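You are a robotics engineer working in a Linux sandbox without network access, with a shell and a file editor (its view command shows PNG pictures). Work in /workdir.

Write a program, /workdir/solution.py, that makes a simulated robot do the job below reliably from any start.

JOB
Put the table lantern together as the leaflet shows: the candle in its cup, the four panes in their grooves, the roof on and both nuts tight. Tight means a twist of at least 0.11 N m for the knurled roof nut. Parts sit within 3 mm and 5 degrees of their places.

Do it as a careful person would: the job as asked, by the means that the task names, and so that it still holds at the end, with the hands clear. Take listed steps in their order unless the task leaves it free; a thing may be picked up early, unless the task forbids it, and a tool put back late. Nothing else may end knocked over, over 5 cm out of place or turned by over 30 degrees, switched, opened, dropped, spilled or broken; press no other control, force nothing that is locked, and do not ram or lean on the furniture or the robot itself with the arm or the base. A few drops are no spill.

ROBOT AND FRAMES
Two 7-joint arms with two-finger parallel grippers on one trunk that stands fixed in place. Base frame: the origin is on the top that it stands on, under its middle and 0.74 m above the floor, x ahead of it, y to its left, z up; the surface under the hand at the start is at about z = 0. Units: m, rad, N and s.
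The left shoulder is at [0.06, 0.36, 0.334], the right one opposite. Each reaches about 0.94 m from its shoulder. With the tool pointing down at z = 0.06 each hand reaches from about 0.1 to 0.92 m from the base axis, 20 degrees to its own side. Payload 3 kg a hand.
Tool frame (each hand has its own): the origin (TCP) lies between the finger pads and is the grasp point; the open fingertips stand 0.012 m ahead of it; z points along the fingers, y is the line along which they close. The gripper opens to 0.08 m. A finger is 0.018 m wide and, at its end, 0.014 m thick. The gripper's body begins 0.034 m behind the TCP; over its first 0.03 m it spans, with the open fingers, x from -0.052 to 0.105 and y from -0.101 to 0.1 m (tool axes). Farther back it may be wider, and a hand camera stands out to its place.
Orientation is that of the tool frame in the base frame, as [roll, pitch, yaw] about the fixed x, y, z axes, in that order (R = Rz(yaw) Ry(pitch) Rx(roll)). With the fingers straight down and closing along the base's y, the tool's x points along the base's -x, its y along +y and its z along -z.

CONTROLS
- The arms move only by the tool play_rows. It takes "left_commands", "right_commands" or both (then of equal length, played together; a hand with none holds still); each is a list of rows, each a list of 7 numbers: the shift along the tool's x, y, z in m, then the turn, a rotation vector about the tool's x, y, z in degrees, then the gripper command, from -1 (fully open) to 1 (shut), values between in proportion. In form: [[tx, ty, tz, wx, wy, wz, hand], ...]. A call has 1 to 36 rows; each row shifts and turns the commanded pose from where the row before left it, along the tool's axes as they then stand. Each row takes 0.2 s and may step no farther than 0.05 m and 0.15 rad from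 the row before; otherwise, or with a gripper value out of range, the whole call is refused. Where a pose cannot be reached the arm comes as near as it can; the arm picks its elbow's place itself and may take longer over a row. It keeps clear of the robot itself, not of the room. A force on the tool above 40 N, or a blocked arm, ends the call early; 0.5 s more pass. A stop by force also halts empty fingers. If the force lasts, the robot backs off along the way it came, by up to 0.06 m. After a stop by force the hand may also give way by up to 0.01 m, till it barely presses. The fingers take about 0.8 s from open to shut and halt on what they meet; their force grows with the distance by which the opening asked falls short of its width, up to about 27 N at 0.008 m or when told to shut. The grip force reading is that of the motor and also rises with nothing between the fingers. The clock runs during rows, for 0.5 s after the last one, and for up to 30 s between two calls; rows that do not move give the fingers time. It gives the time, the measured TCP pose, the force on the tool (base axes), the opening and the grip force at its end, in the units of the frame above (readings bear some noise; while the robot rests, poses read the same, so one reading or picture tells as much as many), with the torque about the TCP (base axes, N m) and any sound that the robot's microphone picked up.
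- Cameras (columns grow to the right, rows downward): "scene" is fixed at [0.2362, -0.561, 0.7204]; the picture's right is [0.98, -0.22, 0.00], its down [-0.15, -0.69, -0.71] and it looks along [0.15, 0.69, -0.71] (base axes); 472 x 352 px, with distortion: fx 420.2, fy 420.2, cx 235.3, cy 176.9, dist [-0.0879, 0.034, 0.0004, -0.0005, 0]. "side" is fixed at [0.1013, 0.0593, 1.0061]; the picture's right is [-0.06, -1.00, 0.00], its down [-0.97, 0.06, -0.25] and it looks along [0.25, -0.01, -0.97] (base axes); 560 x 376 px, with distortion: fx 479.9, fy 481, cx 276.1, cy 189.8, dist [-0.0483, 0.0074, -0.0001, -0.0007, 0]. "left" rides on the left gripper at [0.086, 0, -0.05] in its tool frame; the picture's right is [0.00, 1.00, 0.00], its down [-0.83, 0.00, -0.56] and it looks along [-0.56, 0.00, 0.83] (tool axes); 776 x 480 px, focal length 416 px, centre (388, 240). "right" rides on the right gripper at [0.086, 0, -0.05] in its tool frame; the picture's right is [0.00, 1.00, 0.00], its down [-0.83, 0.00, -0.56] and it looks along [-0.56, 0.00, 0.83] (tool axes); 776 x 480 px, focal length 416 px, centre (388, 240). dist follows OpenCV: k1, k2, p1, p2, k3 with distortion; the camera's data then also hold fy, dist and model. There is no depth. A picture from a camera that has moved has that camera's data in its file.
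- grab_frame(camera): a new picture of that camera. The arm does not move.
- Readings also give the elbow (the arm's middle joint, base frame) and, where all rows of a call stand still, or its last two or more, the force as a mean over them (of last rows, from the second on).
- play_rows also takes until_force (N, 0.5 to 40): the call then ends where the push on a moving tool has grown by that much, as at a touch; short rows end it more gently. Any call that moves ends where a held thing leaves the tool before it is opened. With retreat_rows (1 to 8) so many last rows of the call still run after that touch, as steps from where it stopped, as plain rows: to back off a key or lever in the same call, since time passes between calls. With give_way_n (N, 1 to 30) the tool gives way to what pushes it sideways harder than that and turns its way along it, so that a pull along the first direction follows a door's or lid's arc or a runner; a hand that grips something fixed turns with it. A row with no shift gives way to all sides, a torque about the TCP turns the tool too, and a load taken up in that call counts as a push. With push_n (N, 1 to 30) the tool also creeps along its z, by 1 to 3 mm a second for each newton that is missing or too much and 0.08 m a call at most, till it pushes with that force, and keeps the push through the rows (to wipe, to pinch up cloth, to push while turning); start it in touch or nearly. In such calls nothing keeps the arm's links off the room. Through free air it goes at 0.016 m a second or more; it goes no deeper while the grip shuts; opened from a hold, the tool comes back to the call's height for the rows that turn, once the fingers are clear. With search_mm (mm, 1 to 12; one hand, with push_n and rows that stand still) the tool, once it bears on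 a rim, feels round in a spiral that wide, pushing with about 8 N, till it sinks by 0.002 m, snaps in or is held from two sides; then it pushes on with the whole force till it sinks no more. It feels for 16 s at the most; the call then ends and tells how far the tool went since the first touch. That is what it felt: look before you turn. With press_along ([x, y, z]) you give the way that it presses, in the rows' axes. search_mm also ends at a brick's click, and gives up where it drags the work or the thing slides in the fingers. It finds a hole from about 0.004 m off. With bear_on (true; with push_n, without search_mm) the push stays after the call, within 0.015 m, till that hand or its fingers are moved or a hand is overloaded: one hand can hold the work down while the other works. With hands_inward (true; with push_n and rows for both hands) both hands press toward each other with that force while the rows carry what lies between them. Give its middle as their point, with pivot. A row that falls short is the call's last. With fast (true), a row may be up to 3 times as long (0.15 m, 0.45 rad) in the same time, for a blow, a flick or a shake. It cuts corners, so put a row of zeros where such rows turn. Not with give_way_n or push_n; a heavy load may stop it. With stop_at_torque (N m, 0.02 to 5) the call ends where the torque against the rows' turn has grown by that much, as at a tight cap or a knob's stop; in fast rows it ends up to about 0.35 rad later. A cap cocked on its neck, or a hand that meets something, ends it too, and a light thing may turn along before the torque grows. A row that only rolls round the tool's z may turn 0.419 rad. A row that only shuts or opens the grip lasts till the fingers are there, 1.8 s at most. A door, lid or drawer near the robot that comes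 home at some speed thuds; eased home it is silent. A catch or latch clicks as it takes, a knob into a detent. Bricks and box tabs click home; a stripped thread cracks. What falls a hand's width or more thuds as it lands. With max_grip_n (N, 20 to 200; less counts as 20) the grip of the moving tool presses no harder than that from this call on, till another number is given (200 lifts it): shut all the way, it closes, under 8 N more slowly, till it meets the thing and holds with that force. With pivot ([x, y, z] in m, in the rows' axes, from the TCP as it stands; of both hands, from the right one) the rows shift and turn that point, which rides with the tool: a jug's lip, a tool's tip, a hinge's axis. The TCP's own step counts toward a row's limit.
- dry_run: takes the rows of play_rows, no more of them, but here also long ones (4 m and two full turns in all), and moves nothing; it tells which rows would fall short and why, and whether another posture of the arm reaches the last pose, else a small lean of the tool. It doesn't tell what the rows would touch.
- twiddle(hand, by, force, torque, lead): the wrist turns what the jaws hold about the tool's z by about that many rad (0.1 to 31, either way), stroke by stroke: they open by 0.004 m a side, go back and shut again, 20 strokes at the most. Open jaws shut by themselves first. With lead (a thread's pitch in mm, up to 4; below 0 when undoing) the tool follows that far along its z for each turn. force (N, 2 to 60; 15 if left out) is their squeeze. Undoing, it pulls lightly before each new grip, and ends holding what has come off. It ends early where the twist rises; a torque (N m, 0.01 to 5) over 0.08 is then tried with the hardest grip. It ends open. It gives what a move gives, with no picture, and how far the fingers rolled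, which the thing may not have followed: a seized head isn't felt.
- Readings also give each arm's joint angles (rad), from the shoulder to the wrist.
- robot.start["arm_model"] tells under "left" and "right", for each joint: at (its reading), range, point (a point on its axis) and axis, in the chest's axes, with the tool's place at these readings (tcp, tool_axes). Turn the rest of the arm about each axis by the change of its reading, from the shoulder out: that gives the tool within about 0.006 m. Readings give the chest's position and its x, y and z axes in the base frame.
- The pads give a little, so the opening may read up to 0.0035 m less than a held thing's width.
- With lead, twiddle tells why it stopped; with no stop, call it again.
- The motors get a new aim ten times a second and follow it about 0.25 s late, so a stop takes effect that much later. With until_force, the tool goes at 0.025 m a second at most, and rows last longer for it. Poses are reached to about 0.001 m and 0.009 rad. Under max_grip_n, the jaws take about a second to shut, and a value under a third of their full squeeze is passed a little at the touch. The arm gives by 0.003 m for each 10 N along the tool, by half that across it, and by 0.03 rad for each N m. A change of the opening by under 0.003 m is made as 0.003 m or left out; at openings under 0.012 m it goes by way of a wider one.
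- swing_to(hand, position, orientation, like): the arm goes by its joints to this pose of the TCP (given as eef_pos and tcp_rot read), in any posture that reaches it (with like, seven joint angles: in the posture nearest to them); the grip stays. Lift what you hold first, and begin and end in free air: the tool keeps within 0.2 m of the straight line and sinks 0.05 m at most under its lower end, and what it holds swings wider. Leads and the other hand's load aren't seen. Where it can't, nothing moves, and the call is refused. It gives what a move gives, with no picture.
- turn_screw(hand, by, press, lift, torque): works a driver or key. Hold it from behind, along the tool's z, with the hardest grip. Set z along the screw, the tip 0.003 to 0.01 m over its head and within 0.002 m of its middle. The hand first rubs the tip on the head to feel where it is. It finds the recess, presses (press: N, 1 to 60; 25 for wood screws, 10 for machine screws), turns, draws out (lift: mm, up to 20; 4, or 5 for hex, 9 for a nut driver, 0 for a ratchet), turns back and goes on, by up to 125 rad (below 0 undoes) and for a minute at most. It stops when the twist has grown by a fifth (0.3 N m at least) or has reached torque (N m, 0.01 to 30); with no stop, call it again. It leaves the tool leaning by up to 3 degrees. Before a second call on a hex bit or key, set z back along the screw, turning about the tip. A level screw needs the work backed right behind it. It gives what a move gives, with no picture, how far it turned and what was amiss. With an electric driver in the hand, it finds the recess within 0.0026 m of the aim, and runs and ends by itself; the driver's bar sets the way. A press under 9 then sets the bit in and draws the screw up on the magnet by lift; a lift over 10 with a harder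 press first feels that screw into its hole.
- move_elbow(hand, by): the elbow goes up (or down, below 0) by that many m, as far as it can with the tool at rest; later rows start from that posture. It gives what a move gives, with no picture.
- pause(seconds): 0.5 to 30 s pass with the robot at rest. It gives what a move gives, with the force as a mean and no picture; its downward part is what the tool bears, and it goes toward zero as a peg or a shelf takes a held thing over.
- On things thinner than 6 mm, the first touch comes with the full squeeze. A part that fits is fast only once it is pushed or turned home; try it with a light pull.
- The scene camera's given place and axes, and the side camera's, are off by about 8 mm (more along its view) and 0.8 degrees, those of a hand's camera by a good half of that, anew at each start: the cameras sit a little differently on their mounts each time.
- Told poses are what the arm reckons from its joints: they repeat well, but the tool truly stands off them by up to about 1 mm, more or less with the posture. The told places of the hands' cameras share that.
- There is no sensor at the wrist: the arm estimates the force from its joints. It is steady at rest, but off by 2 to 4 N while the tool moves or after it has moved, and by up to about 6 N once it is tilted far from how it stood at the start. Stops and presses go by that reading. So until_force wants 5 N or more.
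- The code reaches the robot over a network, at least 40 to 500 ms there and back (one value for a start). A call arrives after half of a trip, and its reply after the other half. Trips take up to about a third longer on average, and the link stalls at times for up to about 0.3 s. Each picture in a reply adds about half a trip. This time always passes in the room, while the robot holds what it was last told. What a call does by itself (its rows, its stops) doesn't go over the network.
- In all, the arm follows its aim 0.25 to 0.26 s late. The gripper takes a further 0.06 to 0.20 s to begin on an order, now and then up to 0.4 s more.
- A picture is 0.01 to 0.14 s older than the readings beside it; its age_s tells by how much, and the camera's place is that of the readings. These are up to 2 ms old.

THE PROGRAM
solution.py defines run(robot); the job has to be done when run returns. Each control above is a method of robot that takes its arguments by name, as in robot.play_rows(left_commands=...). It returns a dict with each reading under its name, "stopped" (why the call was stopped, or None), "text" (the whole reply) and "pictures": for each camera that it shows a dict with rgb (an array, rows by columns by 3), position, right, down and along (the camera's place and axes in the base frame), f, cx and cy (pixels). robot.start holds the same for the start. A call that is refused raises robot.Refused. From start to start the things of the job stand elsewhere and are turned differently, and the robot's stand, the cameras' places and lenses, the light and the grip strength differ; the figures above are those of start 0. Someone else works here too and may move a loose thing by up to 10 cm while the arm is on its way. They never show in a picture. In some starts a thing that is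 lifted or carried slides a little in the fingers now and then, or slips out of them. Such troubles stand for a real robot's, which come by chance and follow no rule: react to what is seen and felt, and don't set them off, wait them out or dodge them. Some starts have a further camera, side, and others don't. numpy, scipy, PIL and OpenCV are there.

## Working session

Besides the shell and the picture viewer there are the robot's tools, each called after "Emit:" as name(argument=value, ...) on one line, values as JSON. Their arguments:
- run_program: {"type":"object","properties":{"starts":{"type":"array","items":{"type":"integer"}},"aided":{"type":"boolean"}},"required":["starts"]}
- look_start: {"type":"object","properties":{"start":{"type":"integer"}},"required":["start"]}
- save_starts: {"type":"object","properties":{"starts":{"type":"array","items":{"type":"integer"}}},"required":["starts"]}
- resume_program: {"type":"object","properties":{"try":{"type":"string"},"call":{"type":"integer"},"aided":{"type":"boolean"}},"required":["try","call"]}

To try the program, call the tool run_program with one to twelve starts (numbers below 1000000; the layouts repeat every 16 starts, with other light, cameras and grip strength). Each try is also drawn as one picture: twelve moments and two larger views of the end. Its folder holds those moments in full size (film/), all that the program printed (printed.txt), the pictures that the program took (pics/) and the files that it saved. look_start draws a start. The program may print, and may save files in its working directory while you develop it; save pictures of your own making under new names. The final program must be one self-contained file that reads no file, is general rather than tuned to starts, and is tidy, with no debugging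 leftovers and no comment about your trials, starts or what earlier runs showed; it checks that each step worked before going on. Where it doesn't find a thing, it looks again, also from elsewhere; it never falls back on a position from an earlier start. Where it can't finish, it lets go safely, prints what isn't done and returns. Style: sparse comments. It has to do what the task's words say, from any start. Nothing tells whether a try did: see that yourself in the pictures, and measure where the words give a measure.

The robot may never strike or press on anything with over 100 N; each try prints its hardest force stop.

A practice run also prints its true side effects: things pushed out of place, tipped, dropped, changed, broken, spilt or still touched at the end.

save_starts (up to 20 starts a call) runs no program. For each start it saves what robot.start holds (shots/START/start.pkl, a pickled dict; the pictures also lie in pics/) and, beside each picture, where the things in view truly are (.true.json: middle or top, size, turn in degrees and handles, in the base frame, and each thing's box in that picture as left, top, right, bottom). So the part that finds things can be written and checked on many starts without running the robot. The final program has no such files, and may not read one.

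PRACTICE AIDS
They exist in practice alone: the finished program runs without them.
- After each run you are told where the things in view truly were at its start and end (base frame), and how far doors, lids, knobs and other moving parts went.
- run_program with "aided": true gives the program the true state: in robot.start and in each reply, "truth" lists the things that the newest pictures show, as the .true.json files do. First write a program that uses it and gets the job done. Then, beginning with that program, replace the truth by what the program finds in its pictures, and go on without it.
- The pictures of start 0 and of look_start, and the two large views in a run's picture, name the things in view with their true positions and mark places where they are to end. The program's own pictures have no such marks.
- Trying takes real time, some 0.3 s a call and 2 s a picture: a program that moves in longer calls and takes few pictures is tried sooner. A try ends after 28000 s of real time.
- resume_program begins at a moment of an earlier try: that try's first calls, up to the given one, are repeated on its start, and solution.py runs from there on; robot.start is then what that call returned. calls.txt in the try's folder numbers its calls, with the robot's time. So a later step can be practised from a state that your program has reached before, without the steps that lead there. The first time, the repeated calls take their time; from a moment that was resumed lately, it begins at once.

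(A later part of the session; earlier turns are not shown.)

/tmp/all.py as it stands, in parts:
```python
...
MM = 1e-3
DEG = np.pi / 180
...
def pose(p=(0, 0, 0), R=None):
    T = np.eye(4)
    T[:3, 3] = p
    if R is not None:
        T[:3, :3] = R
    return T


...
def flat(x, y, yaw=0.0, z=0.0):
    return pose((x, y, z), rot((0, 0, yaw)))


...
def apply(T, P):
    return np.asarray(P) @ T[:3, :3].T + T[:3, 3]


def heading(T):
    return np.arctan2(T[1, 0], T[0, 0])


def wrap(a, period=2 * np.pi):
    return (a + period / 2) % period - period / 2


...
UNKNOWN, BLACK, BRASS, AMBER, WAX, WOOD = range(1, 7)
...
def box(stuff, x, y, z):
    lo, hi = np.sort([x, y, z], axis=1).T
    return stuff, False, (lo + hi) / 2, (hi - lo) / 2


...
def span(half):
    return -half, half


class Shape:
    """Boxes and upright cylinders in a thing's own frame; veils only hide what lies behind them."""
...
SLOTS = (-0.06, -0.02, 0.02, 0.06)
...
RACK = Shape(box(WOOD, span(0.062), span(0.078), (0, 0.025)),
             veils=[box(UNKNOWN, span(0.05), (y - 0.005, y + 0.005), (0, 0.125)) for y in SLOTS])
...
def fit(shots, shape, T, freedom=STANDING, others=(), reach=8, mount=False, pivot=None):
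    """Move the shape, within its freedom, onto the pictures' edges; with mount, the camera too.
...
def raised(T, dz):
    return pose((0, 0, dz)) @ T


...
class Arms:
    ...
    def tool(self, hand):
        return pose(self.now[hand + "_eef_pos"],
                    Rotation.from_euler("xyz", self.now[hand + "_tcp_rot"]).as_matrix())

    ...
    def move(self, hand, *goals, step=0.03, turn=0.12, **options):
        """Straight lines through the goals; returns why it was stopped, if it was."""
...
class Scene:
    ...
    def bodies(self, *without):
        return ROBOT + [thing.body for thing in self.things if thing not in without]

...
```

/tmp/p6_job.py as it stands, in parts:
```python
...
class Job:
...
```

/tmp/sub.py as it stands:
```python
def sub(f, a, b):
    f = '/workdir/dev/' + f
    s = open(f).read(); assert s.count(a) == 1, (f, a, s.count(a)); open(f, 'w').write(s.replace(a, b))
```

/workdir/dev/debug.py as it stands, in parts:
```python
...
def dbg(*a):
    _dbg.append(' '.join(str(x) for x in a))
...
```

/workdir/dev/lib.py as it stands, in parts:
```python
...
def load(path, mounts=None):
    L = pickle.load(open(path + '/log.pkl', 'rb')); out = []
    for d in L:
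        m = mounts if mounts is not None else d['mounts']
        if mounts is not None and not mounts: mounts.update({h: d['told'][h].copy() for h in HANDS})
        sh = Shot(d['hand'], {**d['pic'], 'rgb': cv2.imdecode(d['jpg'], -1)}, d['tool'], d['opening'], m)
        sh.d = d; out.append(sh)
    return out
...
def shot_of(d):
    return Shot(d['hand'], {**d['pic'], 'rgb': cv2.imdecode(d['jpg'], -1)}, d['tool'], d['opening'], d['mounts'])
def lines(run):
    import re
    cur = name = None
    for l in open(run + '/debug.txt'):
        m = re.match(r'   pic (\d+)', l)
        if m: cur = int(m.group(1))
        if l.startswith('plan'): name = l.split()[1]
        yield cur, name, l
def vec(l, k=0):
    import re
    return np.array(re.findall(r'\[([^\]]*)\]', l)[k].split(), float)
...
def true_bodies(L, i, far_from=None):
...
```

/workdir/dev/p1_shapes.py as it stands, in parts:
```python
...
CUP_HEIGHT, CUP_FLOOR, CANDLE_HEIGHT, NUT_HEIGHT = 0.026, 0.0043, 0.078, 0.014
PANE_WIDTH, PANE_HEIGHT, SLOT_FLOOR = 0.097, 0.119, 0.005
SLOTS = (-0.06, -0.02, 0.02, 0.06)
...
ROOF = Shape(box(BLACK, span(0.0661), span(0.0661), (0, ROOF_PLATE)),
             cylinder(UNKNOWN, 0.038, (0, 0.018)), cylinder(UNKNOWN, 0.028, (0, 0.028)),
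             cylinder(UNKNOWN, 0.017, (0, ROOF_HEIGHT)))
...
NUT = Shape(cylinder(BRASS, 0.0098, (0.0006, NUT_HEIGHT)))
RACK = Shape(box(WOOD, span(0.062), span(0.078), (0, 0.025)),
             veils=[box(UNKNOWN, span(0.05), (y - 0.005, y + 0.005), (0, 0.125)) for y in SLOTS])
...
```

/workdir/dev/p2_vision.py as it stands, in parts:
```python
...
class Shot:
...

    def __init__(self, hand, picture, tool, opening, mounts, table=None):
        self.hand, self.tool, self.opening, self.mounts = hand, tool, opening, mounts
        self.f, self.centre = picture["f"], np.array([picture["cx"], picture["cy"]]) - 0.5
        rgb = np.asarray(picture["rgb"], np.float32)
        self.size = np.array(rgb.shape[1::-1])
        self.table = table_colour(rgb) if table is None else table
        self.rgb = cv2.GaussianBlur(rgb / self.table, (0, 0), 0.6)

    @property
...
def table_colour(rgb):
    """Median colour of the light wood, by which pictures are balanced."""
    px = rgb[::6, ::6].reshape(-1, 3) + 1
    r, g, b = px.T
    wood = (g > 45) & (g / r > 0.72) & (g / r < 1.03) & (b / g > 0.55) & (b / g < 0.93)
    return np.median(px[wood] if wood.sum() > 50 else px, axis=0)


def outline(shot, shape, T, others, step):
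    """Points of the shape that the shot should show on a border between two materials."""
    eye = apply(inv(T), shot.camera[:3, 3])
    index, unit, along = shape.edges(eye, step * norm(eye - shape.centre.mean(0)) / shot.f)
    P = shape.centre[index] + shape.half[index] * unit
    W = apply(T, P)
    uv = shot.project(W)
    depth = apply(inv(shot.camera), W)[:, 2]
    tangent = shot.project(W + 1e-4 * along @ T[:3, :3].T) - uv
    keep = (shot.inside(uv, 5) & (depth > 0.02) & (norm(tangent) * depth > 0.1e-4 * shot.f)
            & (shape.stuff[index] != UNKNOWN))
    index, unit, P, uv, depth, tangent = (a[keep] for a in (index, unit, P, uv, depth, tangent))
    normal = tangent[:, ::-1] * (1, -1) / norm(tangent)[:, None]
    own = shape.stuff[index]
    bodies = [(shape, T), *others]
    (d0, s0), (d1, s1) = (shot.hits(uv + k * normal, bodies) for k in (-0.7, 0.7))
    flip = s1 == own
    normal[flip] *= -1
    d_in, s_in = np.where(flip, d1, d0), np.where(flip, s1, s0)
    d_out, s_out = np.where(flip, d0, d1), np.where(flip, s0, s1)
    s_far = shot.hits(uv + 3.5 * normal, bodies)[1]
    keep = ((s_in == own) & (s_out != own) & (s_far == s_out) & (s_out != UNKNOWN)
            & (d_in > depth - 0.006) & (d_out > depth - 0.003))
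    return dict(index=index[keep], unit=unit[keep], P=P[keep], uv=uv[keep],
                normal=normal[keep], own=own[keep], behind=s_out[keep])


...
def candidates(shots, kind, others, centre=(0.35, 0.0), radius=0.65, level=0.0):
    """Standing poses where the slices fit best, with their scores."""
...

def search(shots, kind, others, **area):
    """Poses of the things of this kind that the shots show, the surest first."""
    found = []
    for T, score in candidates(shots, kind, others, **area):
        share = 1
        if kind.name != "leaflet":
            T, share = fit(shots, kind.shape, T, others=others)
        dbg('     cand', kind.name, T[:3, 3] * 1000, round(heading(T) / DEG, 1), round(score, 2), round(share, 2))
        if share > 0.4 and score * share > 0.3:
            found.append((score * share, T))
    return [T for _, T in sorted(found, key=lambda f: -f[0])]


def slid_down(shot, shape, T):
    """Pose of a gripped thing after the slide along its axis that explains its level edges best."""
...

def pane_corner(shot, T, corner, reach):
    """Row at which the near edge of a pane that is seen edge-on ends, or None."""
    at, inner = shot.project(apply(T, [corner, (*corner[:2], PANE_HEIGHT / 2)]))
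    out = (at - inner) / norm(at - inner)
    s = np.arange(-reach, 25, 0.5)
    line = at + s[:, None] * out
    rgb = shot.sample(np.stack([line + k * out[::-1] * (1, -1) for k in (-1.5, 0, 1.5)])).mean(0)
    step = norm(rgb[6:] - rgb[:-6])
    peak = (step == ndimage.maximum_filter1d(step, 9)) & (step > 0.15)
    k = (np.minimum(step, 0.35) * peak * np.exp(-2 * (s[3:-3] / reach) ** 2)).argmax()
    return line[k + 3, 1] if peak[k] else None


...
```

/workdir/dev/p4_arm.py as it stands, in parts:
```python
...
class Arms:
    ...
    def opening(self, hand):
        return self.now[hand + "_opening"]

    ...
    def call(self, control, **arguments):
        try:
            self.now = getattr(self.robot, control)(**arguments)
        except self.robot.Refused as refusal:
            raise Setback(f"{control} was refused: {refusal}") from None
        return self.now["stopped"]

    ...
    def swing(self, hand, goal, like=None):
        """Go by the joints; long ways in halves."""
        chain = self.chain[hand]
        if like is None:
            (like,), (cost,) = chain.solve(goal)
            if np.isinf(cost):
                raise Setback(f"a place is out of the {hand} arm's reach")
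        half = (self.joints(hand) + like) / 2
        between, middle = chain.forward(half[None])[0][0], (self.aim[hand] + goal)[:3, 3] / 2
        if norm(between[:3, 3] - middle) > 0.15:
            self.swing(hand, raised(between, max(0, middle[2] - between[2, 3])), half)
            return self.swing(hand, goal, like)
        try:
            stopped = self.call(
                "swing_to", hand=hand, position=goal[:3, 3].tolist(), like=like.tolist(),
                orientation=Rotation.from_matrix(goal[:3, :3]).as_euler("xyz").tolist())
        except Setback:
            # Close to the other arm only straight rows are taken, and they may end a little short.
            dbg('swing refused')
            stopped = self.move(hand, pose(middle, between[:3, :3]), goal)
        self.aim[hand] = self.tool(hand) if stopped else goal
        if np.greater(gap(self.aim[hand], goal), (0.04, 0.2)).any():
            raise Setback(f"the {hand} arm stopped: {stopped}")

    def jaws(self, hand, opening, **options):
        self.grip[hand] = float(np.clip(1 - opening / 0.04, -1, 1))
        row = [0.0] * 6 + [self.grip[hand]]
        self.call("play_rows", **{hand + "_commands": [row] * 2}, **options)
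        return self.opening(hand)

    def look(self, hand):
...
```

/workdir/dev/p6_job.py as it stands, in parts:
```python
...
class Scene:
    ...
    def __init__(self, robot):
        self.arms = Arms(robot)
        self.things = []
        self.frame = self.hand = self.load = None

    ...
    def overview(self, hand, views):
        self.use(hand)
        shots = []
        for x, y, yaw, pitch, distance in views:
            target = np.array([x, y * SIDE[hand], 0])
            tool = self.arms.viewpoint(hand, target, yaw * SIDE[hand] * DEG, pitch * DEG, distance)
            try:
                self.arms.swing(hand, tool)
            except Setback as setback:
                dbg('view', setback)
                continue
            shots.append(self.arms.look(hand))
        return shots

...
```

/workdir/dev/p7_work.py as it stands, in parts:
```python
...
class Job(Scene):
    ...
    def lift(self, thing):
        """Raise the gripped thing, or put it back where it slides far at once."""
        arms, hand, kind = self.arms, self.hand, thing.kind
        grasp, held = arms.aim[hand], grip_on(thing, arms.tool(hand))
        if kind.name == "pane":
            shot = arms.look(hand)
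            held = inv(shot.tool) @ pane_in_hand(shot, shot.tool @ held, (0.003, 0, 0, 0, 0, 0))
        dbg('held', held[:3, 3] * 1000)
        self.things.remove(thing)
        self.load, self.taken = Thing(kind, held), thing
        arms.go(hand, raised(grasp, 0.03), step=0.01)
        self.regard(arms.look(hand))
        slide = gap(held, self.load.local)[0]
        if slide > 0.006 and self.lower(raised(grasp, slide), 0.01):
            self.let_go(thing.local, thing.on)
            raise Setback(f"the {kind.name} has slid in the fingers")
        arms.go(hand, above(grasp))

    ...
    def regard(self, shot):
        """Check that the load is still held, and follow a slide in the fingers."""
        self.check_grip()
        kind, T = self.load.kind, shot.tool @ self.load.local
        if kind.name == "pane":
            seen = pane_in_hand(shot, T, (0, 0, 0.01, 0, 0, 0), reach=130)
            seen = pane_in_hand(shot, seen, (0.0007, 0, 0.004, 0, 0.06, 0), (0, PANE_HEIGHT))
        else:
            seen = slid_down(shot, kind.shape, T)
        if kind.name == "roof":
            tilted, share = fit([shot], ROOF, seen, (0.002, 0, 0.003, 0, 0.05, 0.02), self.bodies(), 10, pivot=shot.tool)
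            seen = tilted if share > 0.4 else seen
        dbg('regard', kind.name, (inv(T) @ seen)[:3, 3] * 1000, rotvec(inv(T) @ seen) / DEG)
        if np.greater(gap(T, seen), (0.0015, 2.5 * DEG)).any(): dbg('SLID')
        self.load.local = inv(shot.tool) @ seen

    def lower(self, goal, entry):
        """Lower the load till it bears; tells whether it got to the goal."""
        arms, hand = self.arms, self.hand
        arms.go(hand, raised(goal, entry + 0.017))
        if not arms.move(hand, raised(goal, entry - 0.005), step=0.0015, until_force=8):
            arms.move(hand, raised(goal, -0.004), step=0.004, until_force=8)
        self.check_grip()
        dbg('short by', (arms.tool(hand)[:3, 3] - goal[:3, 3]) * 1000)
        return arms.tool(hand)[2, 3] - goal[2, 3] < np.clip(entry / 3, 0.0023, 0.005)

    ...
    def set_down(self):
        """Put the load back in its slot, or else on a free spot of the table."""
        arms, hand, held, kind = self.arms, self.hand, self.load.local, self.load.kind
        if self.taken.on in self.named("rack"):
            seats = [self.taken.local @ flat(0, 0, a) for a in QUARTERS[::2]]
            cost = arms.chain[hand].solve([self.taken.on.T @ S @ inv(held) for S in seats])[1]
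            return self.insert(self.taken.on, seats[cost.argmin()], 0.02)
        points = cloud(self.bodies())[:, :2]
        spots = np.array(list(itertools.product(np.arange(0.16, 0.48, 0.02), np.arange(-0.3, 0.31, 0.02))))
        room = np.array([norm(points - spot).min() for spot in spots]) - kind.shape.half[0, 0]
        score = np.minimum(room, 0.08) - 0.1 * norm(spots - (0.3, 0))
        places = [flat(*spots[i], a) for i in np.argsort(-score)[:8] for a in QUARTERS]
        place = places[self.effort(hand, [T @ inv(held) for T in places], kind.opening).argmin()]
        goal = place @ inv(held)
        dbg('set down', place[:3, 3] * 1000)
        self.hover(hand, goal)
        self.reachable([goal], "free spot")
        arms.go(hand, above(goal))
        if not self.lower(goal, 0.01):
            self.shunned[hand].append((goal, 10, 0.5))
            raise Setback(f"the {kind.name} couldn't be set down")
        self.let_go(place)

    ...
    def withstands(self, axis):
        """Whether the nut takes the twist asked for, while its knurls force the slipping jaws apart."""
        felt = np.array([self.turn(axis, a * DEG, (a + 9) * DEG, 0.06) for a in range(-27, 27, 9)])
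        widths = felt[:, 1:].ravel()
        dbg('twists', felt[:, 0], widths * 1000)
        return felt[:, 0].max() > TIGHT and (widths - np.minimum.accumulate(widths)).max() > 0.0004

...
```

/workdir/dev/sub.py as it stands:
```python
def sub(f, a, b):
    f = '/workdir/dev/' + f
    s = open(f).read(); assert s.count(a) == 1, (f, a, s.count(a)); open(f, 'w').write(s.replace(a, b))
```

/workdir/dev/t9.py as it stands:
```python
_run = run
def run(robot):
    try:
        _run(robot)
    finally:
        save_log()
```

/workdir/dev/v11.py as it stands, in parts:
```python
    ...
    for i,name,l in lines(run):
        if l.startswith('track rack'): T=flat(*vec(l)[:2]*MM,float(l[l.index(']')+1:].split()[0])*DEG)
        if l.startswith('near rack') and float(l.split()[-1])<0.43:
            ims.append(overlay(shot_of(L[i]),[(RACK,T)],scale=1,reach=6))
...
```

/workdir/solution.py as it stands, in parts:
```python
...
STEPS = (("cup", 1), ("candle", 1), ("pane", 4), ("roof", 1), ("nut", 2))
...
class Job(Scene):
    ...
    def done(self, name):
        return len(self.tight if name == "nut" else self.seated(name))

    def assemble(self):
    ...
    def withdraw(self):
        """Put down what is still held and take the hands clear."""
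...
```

```bash
cd /workdir/dev && cat > l25.py <<'EOF'
# rack models at near looks and at hover looks
from lib import *
veils=[box(UNKNOWN, span(0.05), (y - 0.005, y + 0.005), (0, 0.125)) for y in SLOTS]
M={'now':RACK,
   'z.004':Shape(box(WOOD, span(0.062), span(0.078), (0.004, 0.025)),veils=veils),
   'z.012':Shape(box(WOOD, span(0.062), span(0.078), (0.012, 0.025)),veils=veils),
   'z.02':Shape(box(WOOD, span(0.062), span(0.078), (0.02, 0.025)),veils=veils),
   'z.004 t26':Shape(box(WOOD, span(0.0615), span(0.0775), (0.004, 0.026)),veils=veils),
   'z.004 t24':Shape(box(WOOD, span(0.062), span(0.078), (0.004, 0.024)),veils=veils),
   'z.002 t23':Shape(box(WOOD, span(0.062), span(0.078), (0.002, 0.023)),veils=veils),
   }
R={k:[] for k in M}; H={k:[] for k in M}
for run in sys.argv[1:]:
    L=pickle.load(open(run+'/log.pkl','rb'))
    for i,name,l in lines(run):
        if l.startswith(('near rack','track rack')):
            t=[t for t in L[i]['truth'] if t['name'].endswith('rack')]
            if not t: continue
            t=t[0]; T=flat(*t['centre'][:2],t['yaw']*DEG); sh=shot_of(L[i]); B=[b for b in true_bodies(L,i) if b[0] is not RACK]
            for k in M:
                S,share=fit([sh],M[k],T,others=B)
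                (R if l.startswith('near') else H)[k].append(np.r_[(inv(T)@S)[:2,3]*1000,share])
for k in M:
    r,h=np.array(R[k]),np.array(H[k])
    print(k,'near',len(r),np.percentile(r[:,2],(0,5,25,50)),'hover',np.percentile(h[:,2],(0,5,25,50)),np.sqrt((h[:,:2]**2).mean(0)),np.abs(h[:,:2]).max(0))
EOF
python3 l25.py ../runs/031_*
```

```text
now near 44 [0.39 0.44 0.6  0.8 ] hover [0.79 0.98 1.   1.  ] [0.99 0.85] [3.62 1.74]
z.004 near 44 [0.3  0.43 0.52 0.77] hover [0.83 0.98 1.   1.  ] [0.94 0.85] [3.18 1.74]
z.012 near 44 [0.53 0.68 0.77 0.83] hover [1. 1. 1. 1.] [0.87 0.88] [2.24 1.75]
z.02 near 44 [0.91 0.91 0.93 0.96] hover [0.99 1.   1.   1.  ] [0.82 0.9 ] [2.03 1.87]
z.004 t26 near 44 [0.29 0.4  0.53 0.72] hover [0.85 0.91 0.93 0.96] [0.86 1.01] [2.63 2.21]
z.004 t24 near 44 [0.36 0.37 0.54 0.71] hover [0.9  0.93 0.97 1.  ] [1.08 0.86] [3.15 1.79]
z.002 t23 near 44 [0.33 0.45 0.65 0.79] hover [0.81 0.82 0.89 0.92] [1.3  0.93] [3.34 1.86]
```

```bash
cd /workdir/dev && python3 - <<'EOF'
s=open('l25.py').read()
a=s.index("   'z.004':"); b=s.index("   }\n")
s=s[:a]+"""   'z.02':Shape(box(WOOD, span(0.062), span(0.078), (0.02, 0.025)),veils=veils),
   'z.023':Shape(box(WOOD, span(0.062), span(0.078), (0.023, 0.025)),veils=veils),
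   'z.02v':Shape(box(WOOD, span(0.062), span(0.078), (0.02, 0.025)),box(UNKNOWN, span(0.062), span(0.078), (0, 0.02)),veils=veils),
"""+s[b:]
open('l25.py','w').write(s)
EOF
python3 l25.py ../runs/031_* ../runs/030_start{2,23,24,28}
```

```text
now near 60 [0.39 0.45 0.63 0.8 ] hover [0.79 0.98 1.   1.  ] [0.94 0.82] [3.62 1.74]
z.02 near 60 [0.91 0.91 0.93 0.96] hover [0.93 0.99 1.   1.  ] [0.73 0.86] [2.03 1.87]
z.023 near 60 [0.9  0.92 0.96 0.97] hover [0.92 0.97 1.   1.  ] [0.72 0.85] [2.04 1.82]
z.02v near 60 [0.75 0.79 0.9  0.93] hover [0.97 0.99 1.   1.  ] [0.83 0.85] [2.06 1.86]
```

```bash
cd /workdir/dev && cp -r p*.py old/ && python3 - <<'EOF'
from sub import sub
sub('p1_shapes.py','RACK = Shape(box(WOOD, span(0.062), span(0.078), (0, 0.025)),','RACK = Shape(box(WOOD, span(0.062), span(0.078), (0.022, 0.025)),')
sub('p1_shapes.py','0.097, 0.119, 0.005','0.097, 0.1195, 0.005')
sub('p7_work.py','''        else:
            seen = slid_down(shot, kind.shape, T)
        if kind.name == "roof":
            tilted, share = fit([shot], ROOF, seen, (0.002, 0, 0.003, 0, 0.05, 0.02), self.bodies(), 10, pivot=shot.tool)
            seen = tilted if share > 0.4 else seen
''','''        elif kind.name == "roof":
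            seen = roof_in_hand(shot, T, self.bodies())
        else:
            seen = slid_down(shot, kind.shape, T)
''')
sub('p2_vision.py','''def pane_corner(''','''def roof_in_hand(shot, T, others):
    """Pose of the gripped roof, which may have slid and swung between the fingers."""
    options = [(0.4, T)]
    for slide in (0, 0.004):
        seen, share = fit([shot], ROOF, T @ pose((0, 0, -slide)), (0.002, 0.001, 0.003, 0.04, 0.05, 0.03),
                          others, reach=16, pivot=shot.tool)
        options.append((share - 12 * slide, seen))
    return max(options, key=lambda option: option[0])[1]


def pane_corner(''')
sub('p7_work.py','''        if not arms.move(hand, raised(goal, entry - 0.005), step=0.0015, until_force=8):
            arms.move(hand, raised(goal, -0.004), step=0.004, until_force=8)
''','''        stages = [(entry - 0.005, 0.0015), (0.007, 0.004)] if entry > 0.025 else []
        for height, step in stages + [(-0.004, 0.0015)]:
            if arms.move(hand, raised(goal, height), step=step, until_force=8):
                break
''')
sub('p7_work.py','.max() > 0.0004','.max() > 0.00025')
sub('p7_work.py','self.lower(raised(grasp, slide), 0.01)','self.lower(raised(grasp, slide))')
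sub('p7_work.py','if not self.lower(goal, 0.01):','if not self.lower(goal):')
sub('p7_work.py','def lower(self, goal, entry):','def lower(self, goal, entry=0.015):')
EOF
cat > l24.py <<'EOF'
# roof in hand
from lib import *
def more(shot,T,others):
    options = [(0.4, T)]
    for slide in (0, 0.004, 0.008):
        seen, share = fit([shot], ROOF, T @ pose((0, 0, -slide)), (0.002, 0.001, 0.003, 0.04, 0.05, 0.03), others, reach=16, pivot=shot.tool)
        options.append((share - 12 * slide, seen))
    return max(options, key=lambda option: option[0])[1]
V={'now':roof_in_hand,'more':more}
R={k:[] for k in V}
for run in sys.argv[1:]:
    L=pickle.load(open(run+'/log.pkl','rb'))
    for i,name,l in lines(run):
        if l.startswith('track roof'): yaw=float(l[l.index(']')+1:].split()[0])*DEG
        if name=='roof' and l.startswith('held'):
            h=inv(L[i]['tool'])@flat(0,0,yaw); h[:3,3]=vec(l)*MM; H={k:h for k in V}; n=0
        if name=='roof' and l.startswith('regard'):
            sh=shot_of(L[i]); t=[t for t in L[i]['truth'] if t['name'].endswith('roof')][0]; B=true_bodies(L,i,('roof',sh.tool[:3,3])); out=[]; n+=1
            for k in V:
                T=V[k](sh,sh.tool@H[k],B); H[k]=inv(sh.tool)@T
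                e=np.r_[sh.tool[:3,:3].T@(apply(T,(0,0,0.0285))-t['centre'])*1000,np.arccos(T[2,2])/DEG-t['tilt'],wrap(heading(T)-t['yaw']*DEG,np.pi/2)/DEG]
                # would a slide of 3, 6, 9 mm be caught?
                e=np.r_[e,[(V[k](sh,T@pose((0,0,s)),B)-T)[2,3]*1000 for s in (0.003,0.006,0.009)]]
                R[k].append(e)
for k in V: print(k,len(R[k]),np.mean(R[k],0),np.std(R[k],0),np.abs(R[k]).max(0))
EOF
python3 l24.py ../runs/031_*
```

```text
now 51 [ 0.14  0.02 -0.71  0.06  0.14  0.44  0.71  1.15] [0.41 0.35 0.37 0.31 0.3  0.87 1.5  2.24] [0.96 0.95 1.43 0.83 0.64 2.58 5.1  8.66]
more 51 [ 0.14  0.02 -0.71  0.06  0.14  0.44  0.71  0.92] [0.41 0.35 0.37 0.31 0.3  0.87 1.5  1.94] [0.96 0.95 1.43 0.83 0.64 2.58 5.1  7.53]
```

```bash
cd /workdir/dev && cat > l26.py <<'EOF'
# roof in hand: wrong belief at k-th look from the end
from lib import *
def var(slides,free,reach,pen):
    def f(shot,T,others):
        options = [(0.4, T)]
        for slide in slides:
            seen, share = fit([shot], ROOF, T @ pose((0, 0, -slide)), free, others, reach=reach, pivot=shot.tool)
            options.append((share - pen * slide, seen))
        return max(options, key=lambda option: option[0])[1]
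    return f
V={'now':roof_in_hand,
   'a':var((0,0.005),(0.002,0.001,0.006,0.04,0.05,0.03),16,8),
   'b':var((0,0.005),(0.001,0.0005,0.006,0.03,0.04,0.02),16,8),
   'c':var((0,0.004,0.008),(0.001,0.0005,0.008,0.02,0.03,0.02),16,4),
   }
R={k:[] for k in V}
for run in sys.argv[1:]:
    L=pickle.load(open(run+'/log.pkl','rb')); seq=[]
    for i,name,l in lines(run):
        if l.startswith('track roof'): yaw=float(l[l.index(']')+1:].split()[0])*DEG
        if name=='roof' and l.startswith('held'):
            h=inv(L[i]['tool'])@flat(0,0,yaw); h[:3,3]=vec(l)*MM
        if name=='roof' and l.startswith('regard'):
            sh=shot_of(L[i]); t=[t for t in L[i]['truth'] if t['name'].endswith('roof')][0]; B=true_bodies(L,i,('roof',sh.tool[:3,3]))
            h=inv(sh.tool)@roof_in_hand(sh,sh.tool@h,B); seq.append((sh,B,h,t,i))
    for sh,B,h,t,i in seq[:4]:
        for k in V:
            out=[]
            for s in (0,0.003,0.006,0.009):
                T=V[k](sh,sh.tool@h@pose((0,0,s)),B)
                e=sh.tool[:3,:3].T@(apply(T,(0,0,0.0285))-t['centre'])*1000
                out+=[e[0],e[2]+0.7,np.arccos(T[2,2])/DEG-t['tilt']]
            R[k].append(out)
            if k=='now' and np.abs(out).max()>3: print(run[-2:],i,L[i]['tag'],np.round(out,1))
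for k in V: print(k,len(R[k]),'rms',np.sqrt(np.mean(np.square(R[k]),0)),'max',np.abs(R[k]).max(0))
EOF
python3 l26.py ../runs/031_* ../runs/030_start{2,23,24,28}
```

```text
17 67 step/place/insert [ 0.4 -0.2  0.2  0.4 -0.2  0.2  0.4 -0.2  0.2  1.4 -8.9  0.5]
25 72 pick/pick/lift [ 0.1 -0.6  0.3  0.1 -0.6  0.3  0.1 -0.6  0.3 -1.2 -4.   2.9]
30 61 place/insert/sight [-0.2  0.6 -0.4  0.5 -1.4 -0.1  1.2 -3.3  0.3  1.  -2.7  0.1]
23 68 place/insert/sight [ 0.5 -0.7 -0.2  0.9 -2.8 -0.4  1.3 -4.8 -0.5  1.2 -4.1 -0.4]
28 61 place/insert/sight [-0.6 -0.3 -0.  -0.6 -0.3 -0.   0.4 -4.1 -0.4  0.3 -3.5 -0.4]
now 45 rms [0.46 0.44 0.27 0.49 0.65 0.29 0.55 1.17 0.36 0.6  1.8  0.54] max [0.96 0.98 0.61 0.96 2.76 0.77 1.31 4.78 1.06 1.4  8.87 2.86]
a 45 rms [0.46 0.45 0.27 0.47 0.5  0.27 0.48 0.64 0.28 0.48 0.54 0.27] max [0.96 0.97 0.6  0.96 1.83 0.65 0.96 2.84 0.71 0.96 2.17 0.66]
b 45 rms [0.46 0.44 0.27 0.46 0.45 0.27 0.47 0.5  0.27 0.46 0.46 0.27] max [0.96 0.97 0.58 0.96 1.25 0.62 0.96 1.81 0.67 0.96 1.43 0.63]
c 45 rms [0.46 0.44 0.27 0.46 0.43 0.27 0.46 0.44 0.27 0.46 0.44 0.27] max [0.96 0.97 0.58 0.96 0.89 0.61 0.96 1.08 0.63 0.96 1.02 0.62]
```

```bash
cd /workdir/dev && python3 - <<'EOF'
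from sub import sub
sub('p2_vision.py','''    for slide in (0, 0.004):
        seen, share = fit([shot], ROOF, T @ pose((0, 0, -slide)), (0.002, 0.001, 0.003, 0.04, 0.05, 0.03),
                          others, reach=16, pivot=shot.tool)
        options.append((share - 12 * slide, seen))''','''    for slide in (0, 0.004, 0.008):
        seen, share = fit([shot], ROOF, T @ pose((0, 0, -slide)), (0.0015, 0.0005, 0.008, 0.035, 0.04, 0.025),
                          others, reach=16, pivot=shot.tool)
        options.append((share - 4 * slide, seen))''')
EOF
sed -i "s/^V={'now':roof_in_hand,'more':more}/V={'now':roof_in_hand}/" l24.py; python3 l24.py ../runs/031_* ; python3 l24.py ../runs/031_start30
```

```text
now 51 [ 0.12  0.03 -0.67  0.06  0.14  0.24  0.43  0.52] [0.43 0.34 0.44 0.29 0.29 0.52 0.99 1.29] [0.96 0.95 1.43 0.6  0.64 2.04 4.02 5.96]
now 19 [-0.11  0.06 -0.56 -0.06  0.15  0.61  1.12  1.36] [0.34 0.26 0.53 0.33 0.28 0.71 1.37 1.82] [0.66 0.59 1.25 0.6  0.58 2.04 4.02 5.96]
```

```bash
cd /workdir/dev && python3 - <<'EOF'
from sub import sub
sub('p2_vision.py','def __init__(self, hand, picture, tool, opening, mounts, table=None):','def __init__(self, hand, picture, tool, opening, mounts):')
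sub('p2_vision.py','''        self.table = table_colour(rgb) if table is None else table
        self.rgb = cv2.GaussianBlur(rgb / self.table, (0, 0), 0.6)
''','''        self.table = table_colour(rgb)  # dbg
        self.rgb = cv2.GaussianBlur(rgb / table_colour(rgb), (0, 0), 0.6)
''')
sub('p2_vision.py','''    index, unit, P, uv, depth, tangent = (a[keep] for a in (index, unit, P, uv, depth, tangent))
''','''    index, P, uv, depth, tangent = (a[keep] for a in (index, P, uv, depth, tangent))
''')
sub('p2_vision.py','''    return dict(index=index[keep], unit=unit[keep], P=P[keep], uv=uv[keep],
                normal=normal[keep], own=own[keep], behind=s_out[keep])
''','''    return dict(P=P[keep], uv=uv[keep], normal=normal[keep], own=own[keep])
''')
sub('p2_vision.py','def search(shots, kind, others, **area):','def search(shots, kind, others):')
sub('p2_vision.py','candidates(shots, kind, others, **area):','candidates(shots, kind, others):')
sub('p4_arm.py','''    def jaws(self, hand, opening, **options):
        self.grip[hand] = float(np.clip(1 - opening / 0.04, -1, 1))
        row = [0.0] * 6 + [self.grip[hand]]
        self.call("play_rows", **{hand + "_commands": [row] * 2}, **options)
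        return self.opening(hand)
''','''    def jaws(self, hand, opening):
        self.grip[hand] = float(np.clip(1 - opening / 0.04, -1, 1))
        row = [0.0] * 6 + [self.grip[hand]]
        self.call("play_rows", **{hand + "_commands": [row] * 2})
''')
sub('p6_job.py','''            except Setback as setback:
                dbg('view', setback)
''','''            except Setback:
                dbg('view refused')
''')
open('p8_run.py','w').write('''

def run(robot):
    job = Job(robot)
    try:
        job.assemble()
    except Setback as setback:
        print(f"Giving up: {setback}.")
        dbg('GAVE UP', setback)
    finally:
        job.withdraw()
    missing = [f"{name} ({count - job.done(name)} of {count})" for name, count in STEPS if job.done(name) < count]
    print(f"Not done: {', '.join(missing)}." if missing else "The lantern is assembled.")
''')
EOF
cat > /workdir/final.py <<'EOF'
import glob,re,sys
src=''.join(open(f).read() for f in sorted(glob.glob('/workdir/dev/p[0-9]*.py')))
src=''.join(l for l in src.splitlines(True) if 'dbg' not in l)
src=re.sub(r'\n+(# -{10,} \w+)\n+',r'\n\n\n\1\n\n',src)
open(sys.argv[1] if sys.argv[1:] else '/workdir/solution.py','w').write(src)
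compile(src,'s','exec')
EOF
cd /workdir; python3 final.py /tmp/final.py; python3 -m pyflakes /tmp/final.py; awk 'length>120' /tmp/final.py; grep -h '>>' runs/031_*/debug.txt | grep -oi "sound[^']*" | sed 's/[0-9.]\+/N/g' | sort | uniq -c | sort -rn | head; ./build.sh dev/debug.py dev/t9.py
```

```text
python3.13: No module named pyflakes
```

```bash
cd /workdir; grep -h '>>' runs/031_*/debug.txt | sed 's/-\?[0-9.]\+/N/g' | cut -c1-200 | sort | uniq -c | sort -rn | head -12
```

```text
    366       >> ['stops so far: N, the hardest at N N']
     47       >> ["stopped in row N (right hand): the force on the tool changed by as much as was asked; the commanded pose now lies on the row's line, as far along as the tool got"]
     43       >> ["stopped in row N (left hand): the force on the tool changed by as much as was asked; the commanded pose now lies on the row's line, as far along as the tool got"]
      9       >> ['stops so far: N, the hardest at N N', "stopped in row N (left hand): the force on the tool changed by as much as was asked; the commanded pose now lies on the row's line, as far along as th
      3       >> ['stopped in row N (left hand): the held thing left the tool; the commanded pose is now the measured one']
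      2       >> ['stops so far: N, the hardest at N N', "stopped in row N (right hand): the force on the tool changed by as much as was asked; the commanded pose now lies on the row's line, as far along as t
      2       >> ['stopped in row N (right hand): the held thing left the tool; the commanded pose is now the measured one']
      1       >> ['stops so far: N, the hardest at N N', 'stopped in row N (left hand): the force on the tool passed its limit at N N (the readings are from after the stop); the commanded pose is now the meas
      1       >> ['left hand out of reach, approached as far as the arm can: row N (row N: joint N at its end (N is at the shoulder); short by N m and N rad)']
```

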